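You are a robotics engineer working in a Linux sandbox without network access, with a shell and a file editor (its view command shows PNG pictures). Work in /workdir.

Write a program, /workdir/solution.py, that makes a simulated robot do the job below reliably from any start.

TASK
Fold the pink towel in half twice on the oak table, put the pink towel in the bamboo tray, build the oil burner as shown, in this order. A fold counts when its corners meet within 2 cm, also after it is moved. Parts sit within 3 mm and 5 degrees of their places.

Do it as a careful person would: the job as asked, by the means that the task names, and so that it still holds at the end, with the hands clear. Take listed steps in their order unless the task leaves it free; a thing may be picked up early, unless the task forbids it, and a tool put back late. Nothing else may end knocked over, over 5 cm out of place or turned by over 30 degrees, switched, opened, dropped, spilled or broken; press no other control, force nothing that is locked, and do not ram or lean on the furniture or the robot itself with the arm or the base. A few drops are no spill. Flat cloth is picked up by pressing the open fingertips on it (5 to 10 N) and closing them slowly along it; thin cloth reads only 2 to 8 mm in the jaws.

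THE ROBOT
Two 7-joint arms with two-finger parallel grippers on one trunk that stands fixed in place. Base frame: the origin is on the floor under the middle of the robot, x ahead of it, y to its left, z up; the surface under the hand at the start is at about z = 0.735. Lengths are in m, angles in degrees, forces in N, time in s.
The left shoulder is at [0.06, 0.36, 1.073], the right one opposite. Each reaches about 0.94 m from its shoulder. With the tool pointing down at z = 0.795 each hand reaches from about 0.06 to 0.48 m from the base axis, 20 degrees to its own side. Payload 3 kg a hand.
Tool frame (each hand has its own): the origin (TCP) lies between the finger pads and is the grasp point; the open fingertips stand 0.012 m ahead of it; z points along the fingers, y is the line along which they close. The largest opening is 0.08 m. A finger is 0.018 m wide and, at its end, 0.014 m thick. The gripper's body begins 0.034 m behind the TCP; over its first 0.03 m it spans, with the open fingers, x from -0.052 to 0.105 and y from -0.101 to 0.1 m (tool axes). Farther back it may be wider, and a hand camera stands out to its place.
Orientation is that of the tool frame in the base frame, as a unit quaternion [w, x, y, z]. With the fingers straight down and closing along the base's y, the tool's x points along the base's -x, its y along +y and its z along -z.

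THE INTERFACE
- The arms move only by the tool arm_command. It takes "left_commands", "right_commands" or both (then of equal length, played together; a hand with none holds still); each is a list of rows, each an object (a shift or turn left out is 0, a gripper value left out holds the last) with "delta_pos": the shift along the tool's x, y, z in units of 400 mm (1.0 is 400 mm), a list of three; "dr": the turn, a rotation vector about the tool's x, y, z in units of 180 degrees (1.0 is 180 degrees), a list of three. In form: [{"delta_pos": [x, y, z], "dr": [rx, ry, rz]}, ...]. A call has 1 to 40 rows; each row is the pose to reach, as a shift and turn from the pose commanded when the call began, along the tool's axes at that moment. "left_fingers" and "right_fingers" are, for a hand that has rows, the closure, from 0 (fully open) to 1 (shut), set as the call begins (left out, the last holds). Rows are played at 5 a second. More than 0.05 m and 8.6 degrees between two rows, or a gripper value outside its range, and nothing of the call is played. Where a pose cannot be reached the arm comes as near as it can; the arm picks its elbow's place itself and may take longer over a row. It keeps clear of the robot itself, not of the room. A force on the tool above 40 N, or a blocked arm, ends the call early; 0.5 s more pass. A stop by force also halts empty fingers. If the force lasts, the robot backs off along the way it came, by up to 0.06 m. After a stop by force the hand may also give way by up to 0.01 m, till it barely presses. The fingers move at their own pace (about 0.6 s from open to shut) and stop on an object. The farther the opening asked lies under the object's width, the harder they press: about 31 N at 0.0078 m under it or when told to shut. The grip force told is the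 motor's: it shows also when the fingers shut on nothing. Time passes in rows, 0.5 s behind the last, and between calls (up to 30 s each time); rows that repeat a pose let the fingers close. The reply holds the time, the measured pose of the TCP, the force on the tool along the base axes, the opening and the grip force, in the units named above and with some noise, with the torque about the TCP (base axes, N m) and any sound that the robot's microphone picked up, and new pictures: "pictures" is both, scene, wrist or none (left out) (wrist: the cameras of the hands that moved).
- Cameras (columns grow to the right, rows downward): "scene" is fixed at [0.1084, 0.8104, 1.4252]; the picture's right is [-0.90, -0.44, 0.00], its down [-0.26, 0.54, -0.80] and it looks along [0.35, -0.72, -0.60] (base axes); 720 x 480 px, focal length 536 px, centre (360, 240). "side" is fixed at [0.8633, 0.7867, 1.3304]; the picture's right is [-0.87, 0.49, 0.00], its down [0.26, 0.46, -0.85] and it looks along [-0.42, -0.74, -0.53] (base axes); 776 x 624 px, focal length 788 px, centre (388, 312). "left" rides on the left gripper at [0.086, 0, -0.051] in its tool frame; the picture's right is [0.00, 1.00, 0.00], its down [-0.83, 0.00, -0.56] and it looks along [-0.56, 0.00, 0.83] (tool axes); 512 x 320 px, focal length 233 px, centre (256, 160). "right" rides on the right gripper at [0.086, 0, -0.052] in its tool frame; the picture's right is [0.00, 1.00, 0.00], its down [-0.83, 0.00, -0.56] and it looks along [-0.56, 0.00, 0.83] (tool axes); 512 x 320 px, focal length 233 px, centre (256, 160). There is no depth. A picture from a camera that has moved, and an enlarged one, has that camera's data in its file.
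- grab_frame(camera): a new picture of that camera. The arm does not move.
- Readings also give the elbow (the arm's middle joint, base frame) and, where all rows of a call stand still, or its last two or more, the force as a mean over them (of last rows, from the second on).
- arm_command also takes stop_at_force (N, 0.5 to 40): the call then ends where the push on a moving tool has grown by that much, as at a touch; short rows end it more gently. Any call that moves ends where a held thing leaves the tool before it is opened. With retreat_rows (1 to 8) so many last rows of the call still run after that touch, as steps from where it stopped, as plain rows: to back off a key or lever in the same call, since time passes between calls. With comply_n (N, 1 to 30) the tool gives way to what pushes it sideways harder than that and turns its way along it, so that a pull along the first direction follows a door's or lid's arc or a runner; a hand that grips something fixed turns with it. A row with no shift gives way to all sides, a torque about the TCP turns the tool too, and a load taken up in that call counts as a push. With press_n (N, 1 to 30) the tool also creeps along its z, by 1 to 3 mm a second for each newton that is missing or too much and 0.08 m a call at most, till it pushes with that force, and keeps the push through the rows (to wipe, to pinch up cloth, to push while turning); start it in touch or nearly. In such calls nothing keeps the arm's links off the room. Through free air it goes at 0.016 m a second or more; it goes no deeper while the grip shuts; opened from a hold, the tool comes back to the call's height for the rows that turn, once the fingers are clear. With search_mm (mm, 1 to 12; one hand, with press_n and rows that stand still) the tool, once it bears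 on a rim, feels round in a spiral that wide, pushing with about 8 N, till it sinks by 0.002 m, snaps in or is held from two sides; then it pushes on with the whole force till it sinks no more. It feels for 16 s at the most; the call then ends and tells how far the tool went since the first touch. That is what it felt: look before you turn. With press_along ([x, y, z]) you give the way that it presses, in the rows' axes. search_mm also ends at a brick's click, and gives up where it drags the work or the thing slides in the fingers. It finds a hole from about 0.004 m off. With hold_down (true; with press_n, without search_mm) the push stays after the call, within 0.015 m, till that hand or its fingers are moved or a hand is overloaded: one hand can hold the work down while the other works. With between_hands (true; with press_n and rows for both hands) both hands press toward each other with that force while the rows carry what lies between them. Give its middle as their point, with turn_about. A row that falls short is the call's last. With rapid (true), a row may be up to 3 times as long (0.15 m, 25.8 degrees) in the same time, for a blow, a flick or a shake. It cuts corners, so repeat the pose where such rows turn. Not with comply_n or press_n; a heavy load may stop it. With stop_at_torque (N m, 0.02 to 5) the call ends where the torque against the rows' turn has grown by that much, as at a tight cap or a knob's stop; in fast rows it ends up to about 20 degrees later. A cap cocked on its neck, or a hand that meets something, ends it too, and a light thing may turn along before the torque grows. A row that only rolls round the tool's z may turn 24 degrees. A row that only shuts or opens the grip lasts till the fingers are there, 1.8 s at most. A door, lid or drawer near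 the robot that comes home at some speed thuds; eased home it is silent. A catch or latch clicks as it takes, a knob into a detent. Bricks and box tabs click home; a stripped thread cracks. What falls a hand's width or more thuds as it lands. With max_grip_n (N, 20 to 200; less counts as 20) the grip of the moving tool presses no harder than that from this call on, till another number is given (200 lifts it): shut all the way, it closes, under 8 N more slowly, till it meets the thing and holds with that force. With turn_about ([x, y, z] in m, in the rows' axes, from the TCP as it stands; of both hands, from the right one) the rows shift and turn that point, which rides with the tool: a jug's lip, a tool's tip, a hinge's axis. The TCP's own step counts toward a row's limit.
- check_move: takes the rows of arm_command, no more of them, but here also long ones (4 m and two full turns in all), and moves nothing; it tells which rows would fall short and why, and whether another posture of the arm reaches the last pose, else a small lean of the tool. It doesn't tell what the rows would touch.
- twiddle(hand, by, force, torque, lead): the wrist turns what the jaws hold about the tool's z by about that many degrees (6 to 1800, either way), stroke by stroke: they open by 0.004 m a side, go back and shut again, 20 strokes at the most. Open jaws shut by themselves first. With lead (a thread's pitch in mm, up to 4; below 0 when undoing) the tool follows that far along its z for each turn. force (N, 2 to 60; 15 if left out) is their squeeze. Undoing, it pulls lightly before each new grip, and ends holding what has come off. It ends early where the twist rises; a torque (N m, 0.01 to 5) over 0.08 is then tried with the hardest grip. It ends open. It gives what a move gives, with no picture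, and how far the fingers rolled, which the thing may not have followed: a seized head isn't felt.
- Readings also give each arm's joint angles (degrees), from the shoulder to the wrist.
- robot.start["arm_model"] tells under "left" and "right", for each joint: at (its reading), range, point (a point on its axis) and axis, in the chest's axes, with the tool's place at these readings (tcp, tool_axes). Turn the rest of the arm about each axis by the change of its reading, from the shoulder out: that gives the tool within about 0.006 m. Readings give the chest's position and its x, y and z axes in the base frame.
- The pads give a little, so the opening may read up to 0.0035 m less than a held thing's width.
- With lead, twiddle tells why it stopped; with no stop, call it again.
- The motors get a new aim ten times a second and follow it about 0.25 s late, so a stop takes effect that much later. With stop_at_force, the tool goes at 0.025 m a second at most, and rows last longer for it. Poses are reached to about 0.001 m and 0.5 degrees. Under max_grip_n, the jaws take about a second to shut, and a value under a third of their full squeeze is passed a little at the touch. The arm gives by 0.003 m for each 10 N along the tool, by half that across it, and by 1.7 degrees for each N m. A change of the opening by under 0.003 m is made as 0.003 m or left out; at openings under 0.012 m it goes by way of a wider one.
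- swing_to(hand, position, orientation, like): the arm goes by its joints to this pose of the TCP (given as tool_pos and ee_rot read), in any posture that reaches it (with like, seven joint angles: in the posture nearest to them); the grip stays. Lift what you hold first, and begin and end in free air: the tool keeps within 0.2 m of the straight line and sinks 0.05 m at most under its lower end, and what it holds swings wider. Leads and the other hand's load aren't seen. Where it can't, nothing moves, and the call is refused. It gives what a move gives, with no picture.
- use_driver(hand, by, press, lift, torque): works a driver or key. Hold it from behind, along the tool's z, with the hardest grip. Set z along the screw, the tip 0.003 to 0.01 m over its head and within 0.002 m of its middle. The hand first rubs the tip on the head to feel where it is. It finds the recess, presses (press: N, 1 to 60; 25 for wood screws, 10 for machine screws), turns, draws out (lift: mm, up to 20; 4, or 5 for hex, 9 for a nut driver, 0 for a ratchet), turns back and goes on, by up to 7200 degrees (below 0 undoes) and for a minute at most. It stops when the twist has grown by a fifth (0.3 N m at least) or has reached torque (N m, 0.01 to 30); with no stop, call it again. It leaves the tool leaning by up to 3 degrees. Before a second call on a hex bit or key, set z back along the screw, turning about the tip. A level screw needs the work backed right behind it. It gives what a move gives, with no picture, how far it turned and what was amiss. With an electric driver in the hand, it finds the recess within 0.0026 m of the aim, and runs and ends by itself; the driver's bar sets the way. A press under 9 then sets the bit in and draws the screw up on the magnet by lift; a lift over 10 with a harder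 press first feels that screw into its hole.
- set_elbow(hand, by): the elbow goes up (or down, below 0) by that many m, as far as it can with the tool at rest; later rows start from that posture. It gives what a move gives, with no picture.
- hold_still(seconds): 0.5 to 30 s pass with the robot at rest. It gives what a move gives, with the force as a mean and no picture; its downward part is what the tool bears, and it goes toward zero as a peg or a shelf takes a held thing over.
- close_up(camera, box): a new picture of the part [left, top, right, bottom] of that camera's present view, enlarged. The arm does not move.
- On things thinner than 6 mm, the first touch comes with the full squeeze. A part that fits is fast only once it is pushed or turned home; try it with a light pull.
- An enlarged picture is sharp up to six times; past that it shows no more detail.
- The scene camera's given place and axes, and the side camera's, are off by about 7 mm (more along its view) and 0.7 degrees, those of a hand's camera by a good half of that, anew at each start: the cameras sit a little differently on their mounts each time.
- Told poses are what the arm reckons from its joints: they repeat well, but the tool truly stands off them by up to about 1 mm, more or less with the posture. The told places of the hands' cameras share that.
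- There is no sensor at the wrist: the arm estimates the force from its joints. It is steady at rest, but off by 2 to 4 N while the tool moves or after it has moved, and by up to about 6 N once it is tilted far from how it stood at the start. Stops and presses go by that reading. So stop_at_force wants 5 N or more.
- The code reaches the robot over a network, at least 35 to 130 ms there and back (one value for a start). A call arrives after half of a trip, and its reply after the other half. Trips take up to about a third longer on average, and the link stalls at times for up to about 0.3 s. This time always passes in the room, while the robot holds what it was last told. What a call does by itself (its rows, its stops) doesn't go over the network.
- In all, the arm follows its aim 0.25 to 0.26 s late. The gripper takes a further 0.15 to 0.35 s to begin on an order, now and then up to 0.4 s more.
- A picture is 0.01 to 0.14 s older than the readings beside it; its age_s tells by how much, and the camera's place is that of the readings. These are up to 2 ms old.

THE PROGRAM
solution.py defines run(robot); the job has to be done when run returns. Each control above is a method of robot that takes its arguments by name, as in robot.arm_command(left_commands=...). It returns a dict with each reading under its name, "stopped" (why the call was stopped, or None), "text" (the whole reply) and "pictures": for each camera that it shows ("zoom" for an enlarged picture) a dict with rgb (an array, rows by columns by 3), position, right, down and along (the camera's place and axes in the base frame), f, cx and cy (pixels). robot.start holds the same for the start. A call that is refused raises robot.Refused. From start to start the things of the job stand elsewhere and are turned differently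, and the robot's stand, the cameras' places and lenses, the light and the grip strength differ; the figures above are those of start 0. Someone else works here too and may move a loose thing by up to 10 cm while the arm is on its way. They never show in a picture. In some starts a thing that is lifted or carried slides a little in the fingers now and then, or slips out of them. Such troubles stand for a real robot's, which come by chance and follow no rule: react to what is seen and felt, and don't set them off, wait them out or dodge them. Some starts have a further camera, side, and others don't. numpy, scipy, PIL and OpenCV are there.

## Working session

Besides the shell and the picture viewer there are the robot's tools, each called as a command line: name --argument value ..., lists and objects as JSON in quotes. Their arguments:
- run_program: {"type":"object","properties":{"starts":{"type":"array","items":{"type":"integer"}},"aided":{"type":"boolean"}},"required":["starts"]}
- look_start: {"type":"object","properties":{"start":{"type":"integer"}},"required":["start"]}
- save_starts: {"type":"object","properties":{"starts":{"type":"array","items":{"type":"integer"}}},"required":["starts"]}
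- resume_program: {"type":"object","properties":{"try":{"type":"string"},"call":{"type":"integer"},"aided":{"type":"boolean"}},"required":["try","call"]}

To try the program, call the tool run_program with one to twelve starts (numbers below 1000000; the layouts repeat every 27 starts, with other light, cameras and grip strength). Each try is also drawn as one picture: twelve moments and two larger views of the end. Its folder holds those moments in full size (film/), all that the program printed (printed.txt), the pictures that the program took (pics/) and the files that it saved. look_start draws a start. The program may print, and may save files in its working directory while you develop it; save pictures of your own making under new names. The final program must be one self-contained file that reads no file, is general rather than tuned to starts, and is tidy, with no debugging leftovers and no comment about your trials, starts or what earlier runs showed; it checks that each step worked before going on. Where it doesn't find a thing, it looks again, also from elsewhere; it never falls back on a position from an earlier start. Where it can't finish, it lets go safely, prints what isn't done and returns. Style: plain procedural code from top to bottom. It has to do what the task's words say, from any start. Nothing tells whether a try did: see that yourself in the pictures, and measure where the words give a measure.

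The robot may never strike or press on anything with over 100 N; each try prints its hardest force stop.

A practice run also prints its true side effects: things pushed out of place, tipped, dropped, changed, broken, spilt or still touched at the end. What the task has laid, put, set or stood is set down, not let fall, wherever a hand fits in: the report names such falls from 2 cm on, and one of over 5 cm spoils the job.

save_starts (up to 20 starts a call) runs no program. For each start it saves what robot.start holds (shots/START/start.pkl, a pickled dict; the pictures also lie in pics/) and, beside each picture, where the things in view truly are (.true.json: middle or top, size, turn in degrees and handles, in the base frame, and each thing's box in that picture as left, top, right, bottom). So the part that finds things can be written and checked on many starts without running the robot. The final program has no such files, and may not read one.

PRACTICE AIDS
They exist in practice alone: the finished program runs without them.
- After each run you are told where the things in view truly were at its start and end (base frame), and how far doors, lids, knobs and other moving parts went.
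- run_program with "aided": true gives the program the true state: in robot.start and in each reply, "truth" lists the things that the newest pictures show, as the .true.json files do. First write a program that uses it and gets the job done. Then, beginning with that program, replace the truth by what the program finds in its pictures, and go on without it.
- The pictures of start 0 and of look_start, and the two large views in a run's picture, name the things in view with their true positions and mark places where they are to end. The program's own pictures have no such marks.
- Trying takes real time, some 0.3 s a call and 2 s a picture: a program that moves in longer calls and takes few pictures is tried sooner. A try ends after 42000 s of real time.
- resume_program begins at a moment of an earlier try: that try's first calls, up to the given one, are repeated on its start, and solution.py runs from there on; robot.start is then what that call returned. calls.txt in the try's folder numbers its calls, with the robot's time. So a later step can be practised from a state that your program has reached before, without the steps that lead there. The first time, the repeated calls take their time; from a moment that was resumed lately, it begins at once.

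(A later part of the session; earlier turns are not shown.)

```bash
cd /workdir && cat src/g_towel.py
```

```text
# ---------------------------------------------------------------- handling the towel

def choose_place():
    """Choose where the towel's near hem lies while it is folded: beside the bamboo tray, as near as the arms allow."""
    middle = world['bamboo'][0][1] + 0.128 + LONG / 2
    asides = np.abs([middle + SIDE[hand] * (LONG / 2 - INSET) - shoulder(hand)[1] for hand in HANDS])
    ends = np.maximum(world['front'] + 0.025, 0.06 + np.sqrt(np.maximum(0, 0.335 ** 2 - asides ** 2)))
    left, right = np.maximum(ends, ends.max() - 0.045)
    world['place'] = np.array([(left + right) / 2, middle, TABLE]), bearing((LONG - 2 * INSET, right - left))


def fold_place(depth=0.0, aside=0.0, z=TABLE):
    """A point behind and to the left of the middle of that hem."""
    origin, yaw = world['place']
    return at(origin + depth * heading(yaw) + aside * heading(yaw + 90), z)


def see_towel(near, distance, name, z=TABLE + 0.003):
    """The towel's whole outline, looking from farther off or from elsewhere where need be."""
    for _ in range(4):
        edge, whole = towel_outline(look_at('right', near, distance, name, opening=0.08), z)
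        if whole:
            return edge
        near = fold_place(0.15) if edge is None else edge.mean(0)
        distance = min(distance + 0.06, 0.48)
    if edge is None:
        raise Trouble('the towel was not found')
    return edge


def across(direction, near_yaw):
    """The orientation, nearest to a yaw, in which the fingers close along a direction."""
    return down(near_yaw + (bearing(direction) - near_yaw) % 180 - 90)


def gripping(hands):
    return all(0.0015 < gap(hand) < 0.02 for hand in hands)


def marks_near(edge, p):
    return edge[np.linalg.norm((edge - p)[:, :2], axis=1) < 0.03]


def press_on(hand, p, R, opening, force, marks):
    """Press the open fingers down at p, shifted as a close look shows these marks of the outline to be.

    False, with the hand in the air, if the outline is no longer there or the wrist has wound itself up."""
    if not travel({hand: (at(p, 0.81), R)}, 0.86, {hand: opening}, rest=1):
        return False
    edge = towel_outline(snap(hand, 'hover'), marks[0, 2])[0]
    if edge is None:
        return False
    tree, shift = spatial.cKDTree(edge), np.zeros(3)
    for _ in range(15):
        misses, nearest = tree.query(marks + shift)
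        shift = (edge[nearest] - marks).mean(0)
    note_shift(hand, shift, misses)  # DEV
    if np.linalg.norm(shift) > 0.025 or np.median(misses) > 0.006:
        return False
    move({hand: (at(p + shift, 0.785), R)})
    move({hand: (p + shift + UP * 0.004, R)}, step=0.003, stop_at_force=8)
    stay([hand], 3, press_n=force)
    note_joints('', hand, 45)  # DEV
    if abs(state['now'][hand + '_joint angles'][4]) < 110:
        return True
    unwind(hand)
    return False


def pinch_edge(hand, p, out, R, marks, opening=0.04, lean=5, beyond=0.005):
    """Take flat cloth by its edge at p: the inner finger pins it while the outer one scoops the edge up against it."""
    if not press_on(hand, at(p - (opening / 2 - beyond) * out, 0.751), leaned(R, out, lean), opening, 6, marks):
        return False
    stroke = (opening - 0.012) / 3.2
    for k in (1, 2, 3):
        p, R = pose(hand)
        play({hand: [(p - out * stroke * share, R) for share in (0.25, 0.5)]}, {hand: opening - k * stroke}, press_n=6)
    stay([hand], 1, {hand: 0}, press_n=6, max_grip_n=200)
    note_grip('edge', hand)  # DEV
    return gripping([hand])


def bite(hand, p, R, opening, marks):
    """Take a corner of cloth between fingers that stand on the table on both sides of it."""
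    if not press_on(hand, at(p, 0.748), R, opening, 5, marks):
        return False
    for step in np.arange(opening - 0.015, 0.025, -0.015):
        stay([hand], 1, {hand: step}, press_n=5)
    stay([hand], 1, {hand: 0}, press_n=5, max_grip_n=200)
    note_grip('bite', hand)  # DEV
    return gripping([hand])


def release(hands, opening=0.05):
    if hands:
        stay(hands, 1, dict.fromkeys(hands, opening))
        rise(hands, 0.08)


def has_room(hand, p, R, points, openings=(0.05, 0.025, 0)):
    """Whether a hand can close at p without meeting anything but the towel."""
    return on_table(p) and strain(hand, at(p, 0.79), R) < 0.01 and all(clearance(p, R, opening, points) > 0.002 for opening in openings)


def plan_corner(hand, corner, flat, turn, points):
    """How a hand takes a corner: whether by an edge pinch, and the orientations for taking and for holding it."""
    tip, hem, side = corner
    hold = down(turn - 90 * SIDE[hand])
    for pinch in (flat, not flat):
        inward = hem if pinch else unit(hem + side)
        take, p = across(np.cross(inward, UP), turn - 90 * SIDE[hand]), tip + INSET * inward + 0.012 * pinch * side
        if has_room(hand, at(p, 0.752), take, points) and has_room(hand, at(p, 0.764), hold, points, [0.01]):
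            return corner, pinch, take, hold
    return None


def plan_hem(edge, spread):
    """A plan for each hand to take a corner of the likeliest hem that both have room for; none if there is no such hem."""
    points, quality = obstacles(), dict(outline_corners(edge))
    pairs = hem_pairs(edge)
    if spread:
        pairs = sorted(((score - 3 * (edge[i, 0] + edge[j, 0]) / 2, i, j) for score, i, j in pairs
                        if apart(edge[i], edge[j]) > 0.345), reverse=True)
    for score, first, second in pairs:
        if score < pairs[0][0] - (1.0 if spread else 0.3):
            break
        (a, a_hem, a_side), (b, b_side, b_hem) = corner_at(edge, first), corner_at(edge, second)
        ends = sorted([((a, a_hem, a_side), quality[first]), ((b, b_hem, b_side), quality[second])], key=lambda end: -end[0][0][1])
        chord = unit(ends[0][0][0] - ends[1][0][0])
        plans = {hand: plan_corner(hand, corner, spread and sharp > 0.8 and abs(corner[1] @ chord) > 0.9, bearing(chord) - 90, points)
                 for hand, (corner, sharp) in zip(HANDS, ends)}
        note_hem(score, a, b, plans, quality[first], quality[second])  # DEV
        if all(plans.values()) and apart(a, b) > 0.21:
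            return plans
    return {}


def take_corner(hand, edge, plan):
    """Take a corner as planned, trying again if the fingers close on nothing."""
    (tip, hem, side), pinch, take, hold = plan
    marks, out = marks_near(edge, tip), -unit(side - (side @ hem) * hem)
    for depth in (0.018, 0.013, 0.028):
        if pinch:
            taken = pinch_edge(hand, tip + INSET * hem, out, take, marks)
        else:
            taken = bite(hand, tip + depth * unit(hem + side), take, 2 * depth + 0.018, marks)
        if taken:
            return pinch or move({hand: (pose(hand)[0] + UP * 0.012, hold)})
        if pose(hand)[0][2] > 0.8:
            break
        release([hand])
    return False


def take_one(edge, indices, hands):
    """Take the first of these corners of an outline that one of these hands has room for."""
    points = obstacles()
    for index in indices:
        tip, ahead, behind = corner = corner_at(edge, index)
        inward = unit(ahead + behind)
        for hand in hands[::1 if tip[1] > fold_place()[1] else -1]:
            R = across(np.cross(inward, UP), -60 * SIDE[hand])
            if has_room(hand, at(tip + INSET * inward, 0.752), R, points):
                note_one(hand, tip, inward)  # DEV
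                make_way(OTHER[hand])
                return take_corner(hand, edge, (corner, False, R, R))
    return False


def take_next(hand):
    """While the other hand holds the towel, take the corner that trails farthest from it."""
    edge = towel_outline(look_at(hand, fold_place(0.09, 0.1 * SIDE[hand] - 0.03), 0.3, 'tip', opening=0.08))[0]
    corners = [] if edge is None else outline_corners(edge)
    indices = [index for index, _ in corners if apart(edge[index], pose(OTHER[hand])[0]) > 0.185]
    return take_one(edge, sorted(indices, key=lambda index: -SIDE[hand] * edge[index, 1])[:1], [hand])


def both_hands(depth, half, z, aside=0.0):
    """Both hands over the folding place with the towel between them, this far behind its near edge."""
    return {hand: (fold_place(depth, aside + SIDE[hand] * half, z), down(world['place'][1] - 90 * SIDE[hand])) for hand in HANDS}


def hang_towel(widest):
    """Lift the towel, draw it straight between the hands and shake it out. Returns half their distance; 0 after a slip."""
    half = min(apart(pose('left')[0], pose('right')[0]) / 2, widest) - 0.008
    lifted = {hand: (at(pose(hand)[0], max(0.8, pose(hand)[0][2])), pose(hand)[1]) for hand in HANDS}
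    if not (move(lifted, both_hands(0.1, half, 0.95), both_hands(0.1, half, 1.07), step=0.035) and gripping(HANDS)):
        return 0
    raise_elbows(HANDS)
    taut = not move(both_hands(0.1, widest, 1.07), step=0.002, stop_at_force=5)
    note_grip('taut', 'left')  # DEV
    half = apart(pose('left')[0], pose('right')[0]) / 2 - 0.003 * taut
    move(*(both_hands(depth, half, 1.07) for depth in (0.14, 0.1, 0.06, 0.1) * 2), step=0.048, rest=5)
    return half if gripping(HANDS) else 0


def trail_towel(hand):
    """Let the towel hang from one hand and draw it sideways onto the table, so that its lowest corner trails."""
    other, depth, landing = OTHER[hand], 0.09, -0.03 - 0.1 * SIDE[hand]
    if gripping(HANDS):
        move(both_hands(0.1, 0.12, 1.1), step=0.035)
    stay([other], 1, {other: 0.08})
    park(other)
    p, R = pose(hand)
    top, hold = fold_place(depth, landing, 1.225), down(world['place'][1] - 90 * SIDE[hand])
    high = leaned(hold, shoulder(hand) - top, 25)
    move({hand: (at(p, max(p[2], 0.82)), R)}, {hand: (at((p + top) / 2, max(p[2], 1.05)), hold)}, {hand: (top, high)}, step=0.03, rest=4)
    way = ((0.1, 1.175, high), (0.2, 1.125, hold), (0.37, 0.86, hold))
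    return move(*({hand: (fold_place(depth, landing + run * SIDE[hand], z), R)} for run, z, R in way), step=0.025) and gripping([hand])


def put_back():
    """Lay down on the table what the hands still hold."""
    holding = [hand for hand in HANDS if gripping([hand])]
    if holding and pose(holding[0])[0][2] > 0.86:
        holding = holding[:1]
        trail_towel(holding[0])
    if holding:
        move({hand: (at(pose(hand)[0], 0.775), pose(hand)[1]) for hand in holding}, step=0.02)
    release([hand for hand in HANDS if gap(hand) < 0.02])


def lay_half(half, aside, nearer=0.0):
    """Drag the lower half of the hanging towel onto the table, so that its free hem trails flat toward the robot."""
    way = ((-0.045, 1.024), (-0.005, 1.005), (0.045, 0.965), (0.165, 0.92), (0.186, 0.875))
    return (move(*(both_hands(depth - nearer, half, 1.09, aside) for depth in (0, -0.045)), step=0.03, rest=3)
            and move(*(both_hands(depth - nearer, half, z, aside) for depth, z in way), step=0.02)
            and gripping(HANDS))


def farthest():
    """How far back the leaflet lets the hands lay the towel."""
    return np.clip(((leaflet_points() - fold_place()) @ heading(world['place'][1])).min() - 0.095, 0.186, 0.275)


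def take_upper_tip(hand):
    """Two corners trail from the towel's diagonal. Take the one on this hand's side, unless it lies beneath the other.

    The hem of the upper one runs on across the cloth, past the notch between the two."""
    view = look_at(hand, fold_place(0.09, 0.04 * SIDE[hand]), 0.27, 'tips', opening=0.08)
    edge = towel_outline(view)[0]
    corners = [] if edge is None else [index for index, _ in outline_corners(edge)]
    tips = sorted(corners, key=lambda index: apart(edge[index], fold_place(-0.2)))[:2]
    if len(tips) < 2:
        return False
    left, right = sorted(tips, key=lambda index: -edge[index, 1])
    run = np.roll(edge, -left, 0)[:(right - left) % len(edge) + 1]
    notch = run[np.argmax(np.cross(run - edge[left], edge[left] - edge[right])[:, 2])]
    image, shifts, tips = tones(view), shift_grid(0.003), dict(left=left, right=right)

    def hem_score(side):
        ways = [heading(yaw) for yaw in bearing(notch - edge[tips[side]]) + np.arange(-12, 13, 2)]
        return max(edge_score(view, image, line(notch + 0.015 * way, notch + 0.06 * way, 24), 1.5, shifts).max() for way in ways)

    note_tips(hand, hem_score('left'), hem_score('right'), edge[left], edge[right])  # DEV
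    return hem_score(hand) > hem_score(OTHER[hand]) and take_one(edge, [tips[hand]], [hand])


def find_hem(hand, free):
    """Get from any hold on the towel to its diagonal, by the corners that hang lowest, and from there to a long hem.

    free is the hand that first lets go of the diagonal. Returns half the hands' distance, or 0 if that fails."""
    half = 0
    for _ in range(8):
        diagonal = half > 0.205 and lay_half(half, -0.02) and move(both_hands(farthest(), half, 0.82, -0.02), step=0.025)
        hand = hand if gripping([hand]) else OTHER[hand]
        if diagonal:
            release([free])
            hand = free = OTHER[free]
            taken = take_upper_tip(OTHER[hand])
        else:
            taken = gripping([hand]) and trail_towel(hand) and take_next(OTHER[hand])
            if not taken:
                break
        hand, half = (OTHER[hand], hang_towel(0.24)) if taken else (hand, 0)
        if diagonal and 0.16 < half < 0.195:
            return half
    return 0


def free_corners():
    """The two corners of the hem that lies on the table, as the hands' cameras see them; None unless it lies flat."""
    corners = [corner_near(towel_outline(snap(hand, 'half'))[0], fold_place(0.01, SIDE[hand] * LONG / 2), 0.05)
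               for hand in HANDS]
    note_half(corners)  # DEV
    if any(corner is None for corner in corners) or abs(apart(corners[0][0], corners[1][0]) - LONG) > 0.012:
        return None
    return corners[0][0], corners[1][0]


def fold_over(half, left, right):
    """Bring the held hem down on the one that lies on the table, let go and stroke it home."""
    along = unit(left - right)
    back = np.cross(along, UP)

    def hem(short, z):
        return {hand: (at((left + right) / 2 + (SIDE[hand] * half - 0.008) * along + short * back, z), across(back, -90 * SIDE[hand]))
                for hand in HANDS}

    if not (move(hem(0.13, 0.862), hem(0.08, 0.815), hem(0.03, 0.772), step=0.02) and gripping(HANDS)):
        return False
    note_before(1)  # DEV
    move(hem(0.022, 0.77), hem(0.015, 0.768), step=0.008, openings=dict.fromkeys(HANDS, 0.032))
    move(hem(-0.03, 0.772), step=0.012)
    move(hem(-0.03, 0.8), hem(0.03, 0.86))
    return True


def measures(edge, length, width):
    """Whether an outline is that of a neat rectangle of this size."""
    _, sides, fill = box_of(edge)
    note_box(sides, fill)  # DEV
    return -0.015 < sides[0] - length < 0.014 + 0.06 * length and -0.015 < sides[1] - width < 0.024 and fill > 0.86


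def take_towel(layered):
    """Look at the towel and hang it up by a long hem; if its corners may lie on each other, begin with one hand.

    Returns half the hands' distance, or 0 after a mishap, and whether both hands hold the hem flat."""
    edge = see_towel(fold_place(0.125), 0.39, 'spread')
    spread = signed_area(edge) > 0.62 * LONG * SHORT
    plans = plan_hem(edge, spread) if spread or not layered else {}
    if plans:
        park('right')
        if all(take_corner(hand, edge, plans[hand]) for hand in HANDS):
            half = hang_towel(LONG / 2 - 0.005)
            if half > 0.143 or pose('left')[0][2] < 0.86:
                return half, half > LONG / 2 - INSET - 0.008 and all(plan[1] for plan in plans.values())
    else:
        corners = [index for index, _ in sorted(outline_corners(edge), key=lambda corner: -corner[1])]
        take_one(edge, corners + list(range(0, len(edge), 15)), HANDS)
    hand = min(HANDS, key=gap)
    return find_hem(hand, 'left' if np.prod((pose(hand)[0] - edge.mean(0))[:2]) > 0 else 'right'), False


def fold_once(layered):
    """Hang the towel up by a long hem; fold it if it hangs straight, else lay it out flat and take it anew."""
    for _ in range(10):
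        half, straight = take_towel(layered)
        aside, nearer = (0, 0) if straight else (0.006, 0.012)
        for _ in range(2 if straight else 1):
            laid = half and lay_half(half, aside, nearer)
            corners = laid and straight and free_corners()
            if corners or not laid:
                break
        if corners and fold_over(half, *corners):
            return
        if laid and not corners:
            move(both_hands(min(farthest(), 0.23), half, 0.805, aside), step=0.025)
            layered = True
        put_back()
    raise Trouble('the towel could not be folded')


def fold_again(edge):
    """Take the strip by its left end, draw it clear of the bamboo tray and lay that end on the other one."""
    hand = 'right'
    corner, _, _, left = box_of(edge)[0]
    along = unit(left - corner)
    back, R = np.cross(along, UP), across(along, 0)

    def room(spot):
        within = inside(spot + np.linspace(-0.05, 0.021, 12)[:, None] * along, *world['tray'], 0.27, 0.22)
        return min(0.014, max(-within.max(), within.min() - 0.005))

    spots = [edge[np.argmin(np.linalg.norm((edge - left - depth * back)[:, :2], axis=1))]
             for depth in (0.07, 0.065, 0.075, 0.06, 0.08, 0.055, 0.085, 0.05)]
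    spot = max(spots, key=room)
    depth = (spot - corner) @ back
    note_spot(depth, room(spot))  # DEV

    def end(short, z, nearer=0.004):
        return {hand: (at(corner + (depth - nearer) * back + short * along, z), R)}

    if not (pinch_edge(hand, spot, along, R, marks_near(edge, spot), 0.044, 8, 0.007) and gap(hand) > 0.0055):
        release([hand])
        return False
    draw = max(0, world['bamboo'][0][1] + 0.158 - corner[1])
    p, corner = pose(hand)[0], corner + draw * along
    if not (move({hand: (at(p, 0.772), R)}, {hand: (at(p + draw * along, 0.775), R)}, step=0.01)
            and move(end(0.3, 0.86), end(0.19, 0.915), step=0.025, rest=1) and gripping([hand])):
        release([hand])
        return False
    seen = corner_near(towel_outline(snap(hand, 'top'), TABLE + 0.006)[0], corner, 0.03)
    note_top(seen, corner)  # DEV
    if seen:
        corner = seen[0]
    move(end(0.11, 0.85, 0.025), end(0.05, 0.784, 0.025), step=0.02)
    move(end(0.045, 0.782), step=0.008)
    note_before(2)  # DEV
    move(end(0.035, 0.78), end(0.015, 0.778), end(-0.03, 0.782), end(-0.04, 0.84), step=0.015, openings={hand: 0.04})
    return True


def put_in_tray(edge, corner, depth, least):
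    """Bite the corner where all four layers end and draw the folded towel into the tray, turning it to fit.

    Returns where that corner was left."""
    hand, (centre, _) = 'right', world['bamboo']
    tip, ahead, behind = corner_near(edge, corner, 0.2)
    inward = unit(ahead + behind)
    p, R = at(tip + depth * inward, 0.748), across(np.cross(inward, UP), bearing(inward))
    if bite(hand, p, R, 0.08, marks_near(edge, tip)) and gap(hand) > least:
        p = at(pose(hand)[0], 0.782)
        stops = [(p + 0.135 * (inward - heading(yaw)), down(yaw)) for yaw in np.linspace(bearing(inward), max(105, bearing(inward)), 5)]
        way = ((-0.01, 0.08, 110), (0.0, 0.035, 115), (0.015, -0.01, 125), (0.04, -0.045, 135), (0.075, -0.058, 145))
        stops += [(at(centre + (x, y, 0), 0.785), down(yaw)) for x, y, yaw in way if centre[1] + y < p[1] or yaw == 145]
        move(*({hand: stop} for stop in stops), step=0.012)
        tip = pose(hand)[0]
        move({hand: (at(tip, min(tip[2], 0.76)), pose(hand)[1])}, step=0.008)
    release([hand], 0.08)
    return tip


def fold_towel():
    """Fold the towel twice and put it in the tray, measuring it after each step; if it is untidy, start afresh."""
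    folds, bites = 0, ((0.031, 0.009), (0.026, 0.009), (0.029, 0.007))
    for turn in range(20):
        if folds == 0:
            fold_once(turn > 0)
            folds, tries = 1, 0
        elif folds == 1:
            edge = see_towel(fold_place(0.07), 0.3, 'strip', TABLE + 0.006)
            folds = 1 + fold_again(edge) if measures(edge, LONG, SHORT / 2) else 0
            corner, near = fold_place(0, -LONG / 2), fold_place(0.05, -0.07)
        else:
            edge = see_towel(near, 0.28, 'packet', TABLE + 0.014)
            if not measures(edge, LONG / 2, SHORT / 2):
                folds = 0
            elif inside(edge, *world['bamboo'], 0.284, 0.23).min() > -0.004:
                return
            else:
                corner = put_in_tray(edge, corner, *bites[tries % len(bites)])
                tries += 1
                near = world['bamboo'][0] if apart(corner, edge.mean(0)) > 0.2 else edge.mean(0)
    raise Trouble('the towel does not lie folded in the tray')
```

```bash
cd /workdir && cat src/c_see.py src/d_fit.py
```

```text
# ---------------------------------------------------------------- cameras

def project(view, points):
    d = np.asarray(points, float) - view['position']
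    depth = np.maximum(d @ view['along'], 1e-3)
    return np.stack([view['cx'] + view['f'] * (d @ view['right']) / depth,
                     view['cy'] + view['f'] * (d @ view['down']) / depth], -1)


def rays(view, pixels):
    pixels = np.asarray(pixels, float)
    return (view['along'] + (pixels[..., :1] - view['cx']) / view['f'] * view['right']
            + (pixels[..., 1:] - view['cy']) / view['f'] * view['down'])


def locate(view, pixels, z):
    """Where the rays through these pixels meet the level z."""
    ray = rays(view, pixels)
    return view['position'] + ray * (z - view['position'][2]) / np.minimum(ray[..., 2:], -1e-3)


def sample(image, pixels):
    """The image's values at pixels (any shape by 2); NaN outside it."""
    flat = np.asarray(pixels, np.float32).reshape(-1, 2) - 0.5
    count = len(flat)
    grid = np.pad(flat, ((0, -count % 512), (0, 0))).reshape(-1, 512, 2)
    values = cv2.remap(image, grid, None, cv2.INTER_LINEAR, borderValue=(np.nan,) * 4)
    return values.reshape(-1, *image.shape[2:])[:count].reshape(*np.shape(pixels)[:-1], *image.shape[2:])


def fill_hull(mask, view, points):
    cv2.fillConvexPoly(mask, cv2.convexHull(project(view, points).round().astype(np.int32)), 1)


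def finger_mask(view):
    """The pixels that the fingers hide."""
    p, R = view['tool']
    mask = np.zeros(view['rgb'].shape[:2], np.uint8)
    for side in (-1, 1):
        corners = [(x * wide, side * (view['gap'] / 2 + y), z) for z, wide, thick in ((0.013, 0.0105, 0.0155), (-0.04, 0.014, 0.03))
                   for x in (-1, 1) for y in (-0.0015, thick)]
        fill_hull(mask, view, p + np.array(corners) @ R.T)
    return mask > 0


def on_table(points, margin=0.0):
    depth, across = points[..., 0] - world['front'], points[..., 1] - world['middle']
    return (depth > margin) & (depth < 0.68 - margin) & (np.abs(across) < 0.6 - margin)


def pixel_grid(view):
    rows, columns = view['rgb'].shape[:2]
    return np.stack(np.meshgrid(np.arange(columns) + 0.5, np.arange(rows) + 0.5), -1)


# ---------------------------------------------------------------- seeing the towel

def pinkness(view):
    r, g, b = cv2.split(cv2.GaussianBlur(view['rgb'].astype(np.float32), (0, 0), 0.8))
    return (r - g - 1.3 * np.abs(g - b)) / (r + 30)


def towel_mask(view):
    pink = pinkness(view)
    pink[~on_table(locate(view, pixel_grid(view), TABLE), -0.05)] = -1
    core = ndimage.binary_opening(pink > 0.13, iterations=2)
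    loose = ndimage.binary_opening(pink > 0.03)
    labels, count = ndimage.label(loose)
    if not core.any():
        return core
    loose = ndimage.binary_fill_holes(labels == 1 + np.argmax(ndimage.sum(core, labels, range(1, count + 1))))
    level = ndimage.maximum_filter(ndimage.median_filter(pink, 3), 7) / 2 - 0.04
    return loose & (ndimage.binary_erosion(loose, iterations=3) | (pink > level))


def towel_outline(view, z=TABLE + 0.003):
    """The towel's outline, counter-clockwise in steps of 2 mm, or None; also whether all of it is in view."""
    mask = towel_mask(view)
    if mask.sum() < 300:
        return None, False
    hidden = finger_mask(view)
    hidden[[0, -1]] = hidden[:, [0, -1]] = True
    whole = not (ndimage.binary_dilation(mask, iterations=2) & hidden).any()
    fine = cv2.resize(cv2.GaussianBlur(mask.astype(np.float32), (0, 0), 0.7), None, fx=3, fy=3) > 0.45
    contour = max(cv2.findContours(fine.astype(np.uint8), cv2.RETR_EXTERNAL, cv2.CHAIN_APPROX_NONE)[0], key=len)
    points = locate(view, (contour[:, 0] + 0.5) / 3, z)
    points = ndimage.uniform_filter1d(points, 7, axis=0, mode='wrap')
    if signed_area(points) < 0:
        points = points[::-1]
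    run = np.r_[0, np.cumsum(np.linalg.norm(np.diff(points, axis=0), axis=1))]
    steps = np.arange(0, run[-1], 0.002)
    return np.stack([np.interp(steps, run, points[:, k]) for k in range(3)], 1), whole


def signed_area(points):
    x, y = points[:, 0], points[:, 1]
    return float(x @ np.roll(y, -1) - y @ np.roll(x, -1)) / 2


def outline_corners(edge):
    """Convex corners of an outline as (index, how much like a corner of flat cloth it is)."""
    def turn(reach):
        a, b = edge - np.roll(edge, reach, 0), np.roll(edge, -reach, 0) - edge
        return np.degrees(np.arctan2(a[:, 0] * b[:, 1] - a[:, 1] * b[:, 0], (a * b).sum(1)))

    near, far = turn(5), turn(16)
    peaks = np.nonzero((near + far == ndimage.maximum_filter1d(near + far, 31, mode='wrap')) & (far > 40))[0]
    return [(i, min(near[i], far[i], 80) / 80 - max(0, abs(near[i] - far[i]) - 12) / 80 - max(0, far[i] - 110) / 60) for i in peaks]


def corner_at(edge, index):
    """The tip of a corner, where its two sides meet, and the directions of the next side and the one before."""
    sides = [edge[(index + way * np.arange(3, 18)) % len(edge)] for way in (1, -1)]
    ahead, behind = (unit(side[8:].mean(0) - side[:7].mean(0)) for side in sides)
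    middles = [side.mean(0) for side in sides]
    run = np.linalg.lstsq(np.stack([ahead, -behind], 1), middles[1] - middles[0], rcond=None)[0][0]
    tip = middles[0] + run * ahead
    return (tip if apart(tip, edge[index]) < 0.008 else edge[index]), ahead, behind


def corner_near(edge, guess, reach):
    """The outline's corner that is nearest to a guess, or None."""
    corners = [] if edge is None else [index for index, _ in outline_corners(edge) if apart(edge[index], guess) < reach]
    return corner_at(edge, min(corners, key=lambda index: apart(edge[index], guess))) if corners else None


def box_of(edge):
    """The smallest rectangle round an outline (corners from the near right on), its sides and how full it is."""
    corners = cv2.boxPoints(cv2.minAreaRect(edge[:, :2].astype(np.float32) * 1000)) / 1000
    corners = np.array(sorted((at(p, TABLE) for p in corners), key=lambda p: bearing(p - at(corners.mean(0), TABLE))))
    sides = sorted(apart(corners[1], corners[k]) for k in (0, 2))
    return corners, sides[::-1], signed_area(edge) / np.prod(sides)


def hem_pairs(edge):
    """Pairs of corners that may end one hem, the likeliest first, as (score, first index, second index)."""
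    corners, pairs = outline_corners(edge), []
    for i, first in corners:
        for j, second in corners:
            run = np.roll(edge, -i, 0)[:(j - i) % len(edge) + 1]
            length = apart(edge[i], edge[j])
            if 0.15 < length < 0.42:
                bulge = np.abs(np.cross(run - edge[i], unit(edge[j] - edge[i]))[:, 2]).max()
                detour = len(run) * 0.002 / length - 1
                across = abs(edge[i, 1] - edge[j, 1])
                pairs.append((first + second + 2 * length + 4 * across - 12 * bulge - 2 * detour, i, j))
    return sorted(pairs, reverse=True)


# ---------------------------------------------------------------- fitting shapes to edges

def channel(view, weights):
    """A mix of the colours, smoothed a little."""
    return cv2.GaussianBlur(view['rgb'].astype(np.float32) @ np.array(weights, np.float32), (0, 0), 0.6)


def circle(centre, radius, count=40):
    """Points of a level circle and its direction at each; a radius under 0 makes it a hole."""
    out = ring((0, 0, 0), 1, count)
    return centre + abs(radius) * out, np.sign(radius) * np.cross(UP, out)


def line(a, b, count=12):
    return np.linspace(a, b, count), np.tile(unit(np.subtract(b, a)), (count, 1))


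def joined(*curves):
    return tuple(np.concatenate(part) for part in zip(*curves))


def rounded(centre, yaw, length, width, radius):
    """The outline of a level rectangle with round corners."""
    corners, curves = rectangle(centre, yaw, length - 2 * radius, width - 2 * radius), []
    for k in range(4):
        out = np.array([heading(yaw + 90 * k + angle) for angle in np.linspace(0, 90, 2 + int(radius / 0.004))])
        a, b = corners[k], corners[(k + 1) % 4]
        curves += [(a + radius * out, np.cross(UP, out)),
                   line(a + radius * out[-1], b + radius * out[-1], int(apart(a, b) / 0.007))]
    return joined(*curves)


def cylinder(foot, radius, low, high, eye):
    """What is seen of an upright cylinder: the near arc of its foot, its two sides and its top."""
    toward = bearing(eye - foot)
    half = np.degrees(np.arccos(min(radius / max(apart(eye, foot), 1e-6), 0.99)))
    near = np.array([heading(toward + angle) for angle in np.linspace(-half, half, 14)])
    arc, count = foot + UP * low + radius * near, 2 + int((high - low) / 0.004)
    return [(arc, np.cross(UP, near)), *(line(p, p + UP * (high - low), count) for p in arc[[0, -1]]),
            circle(foot + UP * high, radius)]


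def tones(view):
    """The picture on a log scale, with NaN where the fingers or parts in the way hide it."""
    image = np.log(cv2.GaussianBlur(view['rgb'].astype(np.float32), (0, 0), 0.6) + 25)
    if 'gap' in view:
        hidden = finger_mask(view).astype(np.uint8)
        for kind, foot in view.get('in the way', []):
            ends = [ring(foot + UP * z, PARTS[kind]['radius'] + 0.003) for z in (0.006, PARTS[kind]['height'])]
            fill_hull(hidden, view, np.concatenate(ends))
        image[hidden > 0] = np.nan
    return image


def edge_score(view, image, edges, span, shifts=ORIGIN):
    """How well the picture's edges follow the curves (0 to 1), for each shift of them."""
    points, along = edges
    tangent = project(view, points + 1e-4 * along) - project(view, points)
    tangent *= span / np.linalg.norm(tangent, axis=1, keepdims=True)
    pixels = project(view, points + shifts)
    across, beside = (np.linalg.norm(sample(image, pixels - d) - sample(image, pixels + d), axis=-1)
                      for d in (tangent[:, ::-1] * (1, -1), tangent))
    fit = (across - beside) / np.sqrt(across ** 2 + beside ** 2 + 0.15 ** 2)
    return np.nansum(fit, -1) / np.sqrt(len(points) * np.maximum(np.isfinite(fit).sum(-1), 1))


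def shift_grid(reach, rise=0.0):
    steps, levels = np.arange(-reach, reach + 1e-5, 0.001), np.arange(-rise, rise + 1e-5, 0.001)
    return np.stack(np.meshgrid(steps, steps, levels), -1).reshape(-1, 1, 3)


def climb(score, start, steps):
    """The parameters near start with the best score, and that score."""
    best = optimize.minimize(lambda x: -score(start + x * steps), np.zeros(len(steps)), method='Nelder-Mead', options=dict(
        initial_simplex=np.vstack([np.zeros(len(steps)), np.eye(len(steps))]), xatol=0.03, fatol=1e-3))
    return start + best.x * steps, -best.fun


def fit_shape(view, shape, place, reach, yaws=(0,)):
    """Fit shape(place, yaw) to a picture, within reach of a place. Returns the place, the yaw and the score."""
    image, shifts = tones(view), shift_grid(reach)
    scores = np.array([edge_score(view, image, shape(place, yaw), 1.5, shifts) for yaw in yaws])
    turn, shift = np.unravel_index(np.argmax(scores), scores.shape)
    best, score = climb(lambda x: edge_score(view, image, shape(at(x, place[2]), x[2]), 0.8),
                        at(place + shifts[shift, 0], yaws[turn]), np.array([0.0007, 0.0007, 0.7]))
    return at(best, place[2]), best[2], score


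def part_edges(kind, foot, eye):
    if kind == 'tealight':
        return circle(foot + UP * 0.016, 0.019)
    if kind == 'dish':
        return joined(*cylinder(foot, 0.0288, 0.0075, 0.021, eye))
    if kind == 'chimney':
        return joined(*cylinder(foot, 0.029, 0, 0.068, eye), circle(foot + UP * 0.068, 0.0248))
    return joined(*cylinder(foot, 0.0122, 0.0005, 0.033, eye)[:3], *cylinder(foot, 0.0094, 0.045, 0.0603, eye)[1:])


def fit_part(view, kind, foot, reach):
    foot, _, score = fit_shape(view, lambda place, yaw: part_edges(kind, place, view['position']), foot, reach)
    return foot, score


def base_edges(centre, yaw):
    return joined(rounded(centre, yaw, 0.17, 0.0796, 0.0375), circle(centre, -0.0297),
                  *(circle(centre + side * 0.06 * heading(yaw), -0.0132, 24) for side in (-1, 1)))


def pad_edges(opening):
    """The outlines of the two dark finger pads in the tool frame."""
    edges = np.array([[(9, 1, 9.4), (9, 6, 9.4)], [(9, 9.2, 7.4), (9, 8.6, -4.1)], [(7, 8.6, -5.1), (-7, 8.6, -5.1)],
                      [(-9, 6, -5.1), (-9, 1, -5.1)], [(0, -3.7, 0.5), (2, -3.7, 3)]]) / 1000 + (0, opening / 2, 0)
    return joined(*(line(b, a, 8) for a, b in edges), *(line(a, b, 8) for a, b in edges * (1, -1, 1)))


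def mounted(picture, tool, mount):
    """The picture of a hand's camera, placed by the tool's pose and the camera's mount (x, y, z, roll)."""
    p, R = tool
    along = unit([-0.5623, 0, 0.8269])
    right = Rotation.from_rotvec(along * mount[3]).apply([0, 1, 0])
    return dict(picture, tool=tool, position=p + R @ mount[:3], along=R @ along, right=R @ right, down=R @ np.cross(along, right))


def fit_mount(picture, opening):
    """Where the camera sits on its hand, from the place of the finger pads in its picture, and the fit's score."""
    image, edges, tool = tones(picture), pad_edges(opening), (ORIGIN, np.eye(3))
    shifts = shift_grid(0.014, 0.014)
    scores = edge_score(mounted(picture, tool, np.r_[CAMERA, 0]), image, edges, 1.5, shifts)
    return climb(lambda mount: edge_score(mounted(picture, tool, mount), image, edges, 0.8),
                 np.r_[CAMERA - shifts[np.argmax(scores), 0], 0], np.array([0.0005, 0.0005, 0.0005, 0.005]))


# ---------------------------------------------------------------- searching the table

def table_map(z):
    x, y = np.meshgrid(np.arange(0.1, 1.2, CELL), np.arange(-0.8, 0.8, CELL), indexing='ij')
    return np.stack([x, y, np.full_like(x, z)], -1)


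def hidden_mask(view):
    """The pixels that show the fingers or the leaflet."""
    mask = finger_mask(view).astype(np.uint8)
    if 'leaflet' in world:
        sheet = leaflet_points(0.01)
        sheet = sheet[(sheet - view['position']) @ view['along'] > 0.02]
        if len(sheet):
            fill_hull(mask, view, sheet)
    return mask > 0


def from_above(views, weights, z):
    """A colour mix of each view as a map of the level z; NaN where the view shows nothing of it."""
    grid = table_map(z)
    return np.array([sample(np.where(hidden_mask(view), np.nan, channel(view, weights)), project(view, grid)) for view in views])


def seen_mean(maps):
    return np.nansum(maps, 0) / np.maximum(np.isfinite(maps).sum(0), 1)


def match(maps, shape, yaws=(0,)):
    """For each place on the map, how well the maps fall across the outline shape(yaw), and the best yaw."""
    slopes = np.array([np.gradient(cv2.GaussianBlur(level, (5, 5), 0.9)) for level in maps])
    slopes = seen_mean(slopes / np.sqrt((slopes ** 2).sum(1, keepdims=True) + 3 ** 2)).astype(np.float32)
    scores = []
    for yaw in yaws:
        points, along = shape(yaw)
        cells = np.round(points[:, :2] / CELL).astype(int)
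        half = np.abs(cells).max(0)
        kernel = np.zeros((*(2 * half + 1), 2), np.float32)
        np.add.at(kernel, tuple((cells + half).T), np.cross(UP, along)[:, :2] / len(points))
        scores.append(sum(cv2.filter2D(slopes[k], -1, kernel[..., k], borderType=cv2.BORDER_CONSTANT) for k in (0, 1)))
    return np.max(scores, 0), np.array(yaws, float)[np.argmax(scores, 0)]


def find_shape(views, weights, z, shape, yaws=(0,)):
    """The place, yaw and score of the best match of a level outline."""
    score, yaw = match(from_above(views, weights, z), shape, yaws)
    grid = table_map(z)
    if 'front' in world:
        score[~on_table(grid)] = -1
    best = np.unravel_index(np.argmax(score), score.shape)
    return grid[best], yaw[best], score[best]


def table_edges(yaw):
    """The table's front edge and the near halves of its sides, round the middle of the front edge."""
    a, b, c, d = np.array([(0.4, 0.61, 0), (-0.01, 0.61, 0), (-0.01, -0.61, 0), (0.4, -0.61, 0)])
    return joined(line(a, b, 40), line(b, c, 80), line(c, d, 40))


def leaflet_edge(yaw):
    return line(0.21 * heading(yaw + 90), -0.21 * heading(yaw + 90), 60)


def tray_edges(yaw):
    return rounded(ORIGIN, yaw, 0.27, 0.22, 0.012)


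def bamboo_edges(yaw):
    inner, along = rounded(ORIGIN, yaw, 0.268, 0.214, 0.01)
    return joined(rounded(ORIGIN, yaw, 0.284, 0.23, 0.015), (inner, -along))
```

```bash
cd /workdir && cat src/e_survey.py src/f_parts.py src/h_main.py
```

```text
# ---------------------------------------------------------------- looking

def placed(hand, picture, tool):
    return dict(mounted(picture, tool, state[hand + ' mount']), gap=gap(hand))


def snap(hand, name=''):
    view = placed(hand, call('grab_frame', camera=hand)['pictures'][hand], pose(hand))
    keep(name, hand, view)  # DEV
    return view


def make_way(hand):
    if not gripping([hand]):
        park(hand)


def look_at(hand, target, distance, name='', yaws=(0, -30, 30, -60, 60, -90, 90), opening=None):
    """Take a picture from above, with the target clear of the fingers."""
    make_way(OTHER[hand])
    points, stands = obstacles(), []
    for yaw in yaws:
        for pitch in (21, 30, 10, 40, 0, -10, -20):
            R = down(yaw, pitch)
            p = target - R @ (distance * unit([-0.365, 0, 0.931]) + CAMERA)
            stands.append((strain(hand, p, R) + max(0, 0.02 - clearance(p, R, 0.08, points)), len(stands), p, R))
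    travel({hand: min(stands)[2:]}, 0.9, opening and {hand: opening}, rest=1)
    return snap(hand, name)


def survey():
    """Calibrate the hands' cameras and find the table, the leaflet and the bamboo tray."""
    shots = [(hand, state['now']['pictures'][hand], pose(hand)) for hand in HANDS]
    for enough, stands in ((0.7, ((0.62, 0.3, 30), (0.52, 0.25, 5), (0.42, 0.33, 30))),
                           (0.4, ((0.48, 0.42, 35), (0.55, 0.18, 20), (0.68, 0.22, 0)))):
        for x, y, pitch in stands:
            travel({hand: (np.array([x, y * SIDE[hand], 1.12]), down(0, pitch)) for hand in HANDS}, 1.05, rest=2)
            shots += [(hand, call('grab_frame', camera=hand)['pictures'][hand], pose(hand)) for hand in HANDS]
        for hand in HANDS:
            state[hand + ' mount'] = np.median([fit_mount(picture, gap(hand))[0] for by, picture, _ in shots if by == hand], 0)
        views = [placed(*shot) for shot in shots]
        for (hand, _, _), view in zip(shots, views): keep('survey', hand, view)  # DEV
        world.clear()
        edge, _, table = find_shape(views, (1, 0, 0), TABLE, table_edges)
        world.update(front=edge[0], middle=edge[1])
        foot, yaw, leaflet = find_shape(views, (-0.7, 0, 1), TABLE, leaflet_edge, np.arange(-24, 25, 1.5))
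        world['leaflet'] = foot, yaw
        centre, yaw, bamboo = find_shape(views, (0.3, 0.4, 0.3), TABLE + 0.02, bamboo_edges, np.arange(-9, 10, 3))
        world['bamboo'] = centre, yaw
        note_survey(table, leaflet, bamboo)  # DEV
        if table > 0.4 and leaflet > enough and bamboo > 0.3:
            return
    raise Trouble('the table, the leaflet or the bamboo tray was not found')


def level_at(p):
    """The height of what a loose part stands on."""
    return TABLE + 0.004 * (inside(p, *world['tray'], 0.27, 0.22) > 0)


def amber_map(views):
    """How much of a bottle's amber glass is seen above each place on the table."""
    maps = []
    for view in views:
        r, g, b = cv2.split(cv2.GaussianBlur(view['rgb'].astype(np.float32), (0, 0), 0.6))
        amber = np.clip(np.minimum(6 * (r - 1.45 * g), 12 * (g - 1.1 * b)) / (r + 20), 0, 1)
        amber *= on_table(locate(view, pixel_grid(view), TABLE), -0.008) & ~ndimage.binary_dilation(towel_mask(view), iterations=4)
        amber[hidden_mask(view)] = np.nan
        maps += [ndimage.maximum_filter(ndimage.gaussian_filter(sample(amber, project(view, table_map(z))), 1.5, truncate=2), 5)
                 for z in (0.745, 0.758, 0.772)]
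    return seen_mean(np.array(maps))


def likeliest_part(views, kind, taken):
    """The likeliest place of a kind of part, away from those taken, and its score."""
    shape, grid = PARTS[kind], table_map(TABLE)
    if kind == 'bottle':
        hints = amber_map(views)
    else:
        rim = circle(ORIGIN, shape['radius'])
        hints = match(from_above(views, shape['colour'], TABLE + 0.002 + shape['height']), lambda yaw: rim)[0]
    hints[~on_table(grid) | (inside(grid, *world['bamboo'], 0.284, 0.23) > -0.015)] = 0
    fits = [(grid[0, 0], 0)]
    for _ in range(5):
        cell = np.unravel_index(np.argmax(hints), hints.shape)
        guess = at(grid[cell], level_at(grid[cell]))
        fits += [(foot, score * np.sqrt(max(hints[cell], 0))) for foot, score in (fit_part(view, kind, guess, 0.012) for view in views)
                 if all(apart(foot, part['foot']) > PARTS[part['kind']]['radius'] + 0.01 for part in taken)]
        hints[np.linalg.norm(grid - grid[cell], axis=2) < 0.03] = 0
    return max(fits, key=lambda fit: fit[1])


def move_base(centre, yaw):
    """Note a new place of the base; the parts that are built in go with it."""
    before, was = world.get('base', (centre, yaw))
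    turn = (yaw - was + 90) % 180 - 90
    for part in world['parts']:
        if part['built']:
            part['foot'] = centre + Rotation.from_euler('z', turn, degrees=True).apply(part['foot'] - before)
    world['base'] = centre, was + turn


def find_parts():
    """Find the parts tray, the base and all the parts that are not yet built in."""
    built = [part for part in world.get('parts', []) if part['built']]
    missing = sorted(ORDER[len(built):], key=lambda kind: -PARTS[kind]['radius'])
    park('right')
    views = []
    for stands in (((0.2, 0.42), (0.32, 0.42), (0.32, 0.15), (0.2, 0.15)), ((0.1, 0.0), (0.38, 0.0), (0.38, 0.3), (0.1, 0.3))):
        world['parts'] = list(built)
        for depth, across in stands:
            p = np.array([np.clip(world['front'] + depth, 0.42, 0.66), world['middle'] + across, 1.04])
            travel({'left': (p, down(0, 30))}, 1.04, {'left': 0.08}, rest=2)
            views.append(snap('left', 'parts'))
        *world['tray'], tray = find_shape(views, (-1, 0, 0.5), TABLE + 0.009, tray_edges, np.arange(-90, 90, 2))
        centre, yaw, base = find_shape(views, TEAL, TABLE + 0.018, lambda yaw: base_edges(ORIGIN, yaw), np.arange(-90, 90, 3))
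        move_base(centre, yaw)
        scores = [tray, base]
        for kind in missing:
            foot, score = likeliest_part(views, kind, world['parts'])
            world['parts'].append(dict(kind=kind, foot=foot, built=False))
            scores.append(score)
        note_parts(scores)  # DEV
        if min(scores) > 0.3:
            return
    raise Trouble('not all parts of the oil burner were found')


# ---------------------------------------------------------------- handling the burner's parts

def grip_point(kind, foot, R):
    """Where the hand holds an upright part; a tilted hand holds it higher, to keep its fingertips clear."""
    shape = PARTS[kind]
    return foot + UP * (shape['height'] - shape['depth'] + 0.012 * (abs(R[2, 2]) - 1) + 0.009 * abs(R[2, 0]))


def jaws(kind, play_room):
    return min(0.08, 2 * (PARTS[kind]['held'] + play_room))


def best_yaw(hand, kind, foot, pitch, opening, points):
    """The orientation with the most room round a part, as (merit, orientation); the merit is below 0 if there is none."""
    options = [(-1, None)]
    for yaw in SIDE[hand] * np.arange(-220, 101, 10):
        R = down(yaw, pitch)
        p = grip_point(kind, foot, R)
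        if max(strain(hand, p + UP * z, R) for z in (0, 0.06, 0.12)) < 0.005:
            room = min(clearance(p + UP * z, R, opening, points) for z in (0, 0.03, 0.06))
            options.append((-1 if room < 0.003 else 0.01 + min(room, 0.015) - abs(yaw + 40 * SIDE[hand]) * 2e-5 - abs(pitch) * 1e-4, R))
    return max(options, key=lambda option: option[0])


def plan_carry(part, goal):
    """A hand and its orientations for picking a part up and for setting it down at the goal, or None."""
    kind, points = part['kind'], obstacles(part)
    for hand in HANDS:
        plans = []
        for pitch in (0, 10, -10, 20, -20, 30, -30, 40):
            pick = best_yaw(hand, kind, part['foot'], pitch, jaws(kind, 0.012), points)
            put = best_yaw(hand, kind, goal, pitch, jaws(kind, 0.006), points)
            if min(pick[0], put[0]) > 0:
                plans.append((pick[0] + put[0], pick[1], put[1]))
        if plans:
            return hand, *max(plans, key=lambda plan: plan[0])[1:]
    return None


def holds(hand, kind):
    return abs(gap(hand) - 2 * PARTS[kind]['held'] + 0.0015) < 0.004


def pick_up(part, hand, R):
    """Look closely at a part and grip it. False if it is not where it was."""
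    kind = part['kind']
    park(OTHER[hand])
    travel({hand: (grip_point(kind, part['foot'], R) + UP * 0.06, R)}, 0.9, {hand: jaws(kind, 0.012)}, rest=1)
    foot, score = fit_part(snap(hand, 'pre ' + kind), kind, part['foot'], 0.014)
    note_fit('pre', kind, foot, score)  # DEV
    if score < 0.42:
        return False
    part['foot'], p = foot, grip_point(kind, foot, R)
    if move({hand: (p + UP * 0.035, R)}) and move({hand: (p, R)}, step=0.005, stop_at_force=8):
        foot, score = fit_part(snap(hand, 'at ' + kind), kind, foot, 0.002)
        note_fit('at', kind, foot, score)  # DEV
        if score > 0.35 and apart(foot, p) < 0.004:
            stay([hand], 1, {hand: 0}, max_grip_n=20)
            if holds(hand, kind):
                return True
            stay([hand], 1, {hand: jaws(kind, 0.012)})
    rise([hand], 0.06)
    return False


def set_down(part, hand, R, foot, seated):
    """Lower the held part till it bears, feel for its seat if it stands high, and let go."""
    p = grip_point(part['kind'], foot, R)
    if move({hand: (p + UP * 0.015, R)}, step=0.01, rest=1):
        move({hand: (p - UP * 0.004, R)}, step=0.0015, stop_at_force=5)
    note_depth(hand, p)  # DEV
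    if seated and pose(hand)[0][2] > p[2] + 0.003 and holds(hand, part['kind']):
        stay([hand], 3, press_n=6, search_mm=5, press_along=(R.T @ -UP).tolist())
        note_depth(hand, p)  # DEV
    part['foot'] = at(pose(hand)[0], foot[2])
    stay([hand], 1, {hand: jaws(part['kind'], 0.006)})
    rise([hand], 0.05)


def carry(part, goal, seated=False):
    """Take a part to the place goal(). False if there is no way to; after a mishap the parts are found anew."""
    plan = plan_carry(part, goal())
    if plan is None:
        return False
    hand, pick, put = plan
    kind = part['kind']
    note_plan(part, plan)  # DEV
    if pick_up(part, hand, pick):
        over = grip_point(kind, goal(), put) + UP * 0.03
        if travel({hand: (over, put)}, pose(hand)[0][2] + 0.025, rest=1, load=part) and holds(hand, kind):
            if not seated or find_seat(part, hand, put, goal):
                set_down(part, hand, put, goal(), seated)
                return True
        let_go(hand)
    find_parts()
    return True


def let_go(hand):
    """Open a hand, after lowering what it holds till it bears."""
    if 0.012 < gap(hand) < 0.07 and state['now'][hand + '_grip_force'] > 8:
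        p, R = pose(hand)
        move({hand: (at(p, TABLE + 0.015), R)}, step=0.003, stop_at_force=6)
    stay([hand], 1, {hand: min(0.08, gap(hand) + 0.02)})
    rise([hand], 0.05)


def free_spots(part, beyond):
    """Places left of y = beyond where a part can wait, the nearest first."""
    radius, points = PARTS[part['kind']]['radius'], obstacles(part)
    points = points[points[:, 2] < 0.83]
    others = [other['foot'] for other in world['parts'] if other is not part]
    spots = [np.array([world['front'] + depth, world['middle'] + across, 0.0])
             for depth in np.arange(0.08, 0.5, 0.02) for across in np.arange(0.0, 0.55, 0.02)]
    spots = [at(p, level_at(p)) for p in spots
             if p[1] > beyond and strain('left', at(p, 0.83), down(-40)) == 0
             and np.linalg.norm((points - p)[:, :2], axis=1).min() > radius + 0.014
             and inside(p, *world['base'], 0.17, 0.08) < -radius - 0.04 and all(apart(p, foot) > 0.085 for foot in others)]
    return sorted(spots, key=lambda p: apart(p, part['foot']))


def set_aside(part, beyond):
    if not any(carry(part, lambda: spot) for spot in free_spots(part, beyond)[:40:3]):
        raise Trouble('the ' + part['kind'] + ' cannot be moved')


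def make_room():
    """Move the parts that stand where the towel and the hands that fold it have to go."""
    def limit(part):
        shape = PARTS[part['kind']]
        return fold_place()[1] + LONG / 2 + shape['radius'] + (0.145 if shape['height'] > 0.03 else 0.04)

    for _ in range(12):
        in_the_way = [part for part in world['parts'] if part['foot'][1] < limit(part)
                      and part['foot'][0] - PARTS[part['kind']]['radius'] < fold_place()[0] + 0.33]
        if not in_the_way:
            return
        part = max(in_the_way, key=lambda part: part['foot'][1])
        set_aside(part, limit(part) + 0.01)
    raise Trouble('no room could be made for the towel')


# ---------------------------------------------------------------- building the burner

def seat_for(kind):
    """Where the foot of the next part of this kind belongs."""
    centre, yaw = world['base']
    if kind != 'bottle':
        return centre + UP * (0.0545 if kind == 'dish' else -0.006)
    taken = sum(part['built'] and part['kind'] == 'bottle' for part in world['parts'])
    return centre + (-0.06 if taken else 0.06) * heading(yaw) - UP * 0.006


def fit_base(view, part=None):
    """Refine the base's place from a picture, leaving out what the parts hide. True if it is seen there."""
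    view = dict(view, **{'in the way': [(other['kind'], other['foot']) for other in world['parts'] if other['built'] or other is part]})
    centre, yaw, score = fit_shape(view, base_edges, world['base'][0], 0.012, world['base'][1] + np.arange(-6, 7, 3))
    note_base(centre, yaw, score)  # DEV
    if score > 0.5:
        move_base(centre, yaw)
    return score > 0.25


def inspect_base(hand, part=None):
    """Look at the base from its long side, searching for it if it has moved. Returns the picture."""
    for _ in range(3):
        centre, yaw = world['base']
        yaws = sorted((yaw + 90 + turn for turn in (-360, -180, 0, 180)), key=lambda yaw: abs(yaw + 40 * SIDE[hand]))[:2]
        view = look_at(hand, centre, 0.2, 'base', [yaw + turn for turn in (0, 30, -30) for yaw in yaws])
        if fit_base(view, part):
            return view
        views = [view, look_at(hand, centre, 0.36, 'base')]
        move_base(*find_shape(views, TEAL, centre[2], lambda yaw: base_edges(ORIGIN, yaw), np.arange(-90, 90, 3))[:2])
    raise Trouble('the base of the oil burner was not found')


def find_seat(part, hand, R, goal):
    """With a part held over its seat, check the base's place once more and follow it. False if the part is lost."""
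    kind = part['kind']
    part['foot'] = pose(hand)[0] - grip_point(kind, ORIGIN, R)
    if fit_base(snap(hand, 'over ' + kind), part):
        return True
    inspect_base(hand)
    return travel({hand: (grip_point(kind, goal(), R) + UP * 0.03, R)}, 0.85, rest=1, load=part) and holds(hand, kind)


def sits(view, part, seat):
    foot, score = fit_part(view, part['kind'], seat, 0.012)
    note_fit('seated', part['kind'], foot, score, seat)  # DEV
    return score > 0.3 and apart(foot, seat) < 0.003


def build_in(kind):
    """Put one part of this kind in its place on the base and see that it sits."""
    for _ in range(6):
        part = min((part for part in world['parts'] if part['kind'] == kind and not part['built']),
                   key=lambda part: apart(part['foot'], seat_for(kind)))
        if not carry(part, lambda: seat_for(kind), seated=True):
            set_aside(part, -1)
        view = inspect_base('left', part)
        if any(part is other for other in world['parts']) and sits(view, part, seat_for(kind)):
            part.update(foot=seat_for(kind), built=True)
            return
    raise Trouble('the ' + kind + ' does not sit in its place')


def build_burner():
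    find_parts()
    inspect_base('left')
    for kind in ORDER:
        build_in(kind)


def run(robot):
    state.update(robot=robot, now=robot.start)
    try:
        survey()
        choose_place()
        find_parts()
        heap = see_towel(fold_place(0.15), 0.38, 'heap')
        world['heap'] = np.concatenate([heap[::3] + UP * z for z in (0.005, 0.025)])
        make_room()
        del world['heap']
        fold_towel()
        build_burner()
    except Trouble as trouble:
        print('Not done:', trouble)
    park(*HANDS)
```

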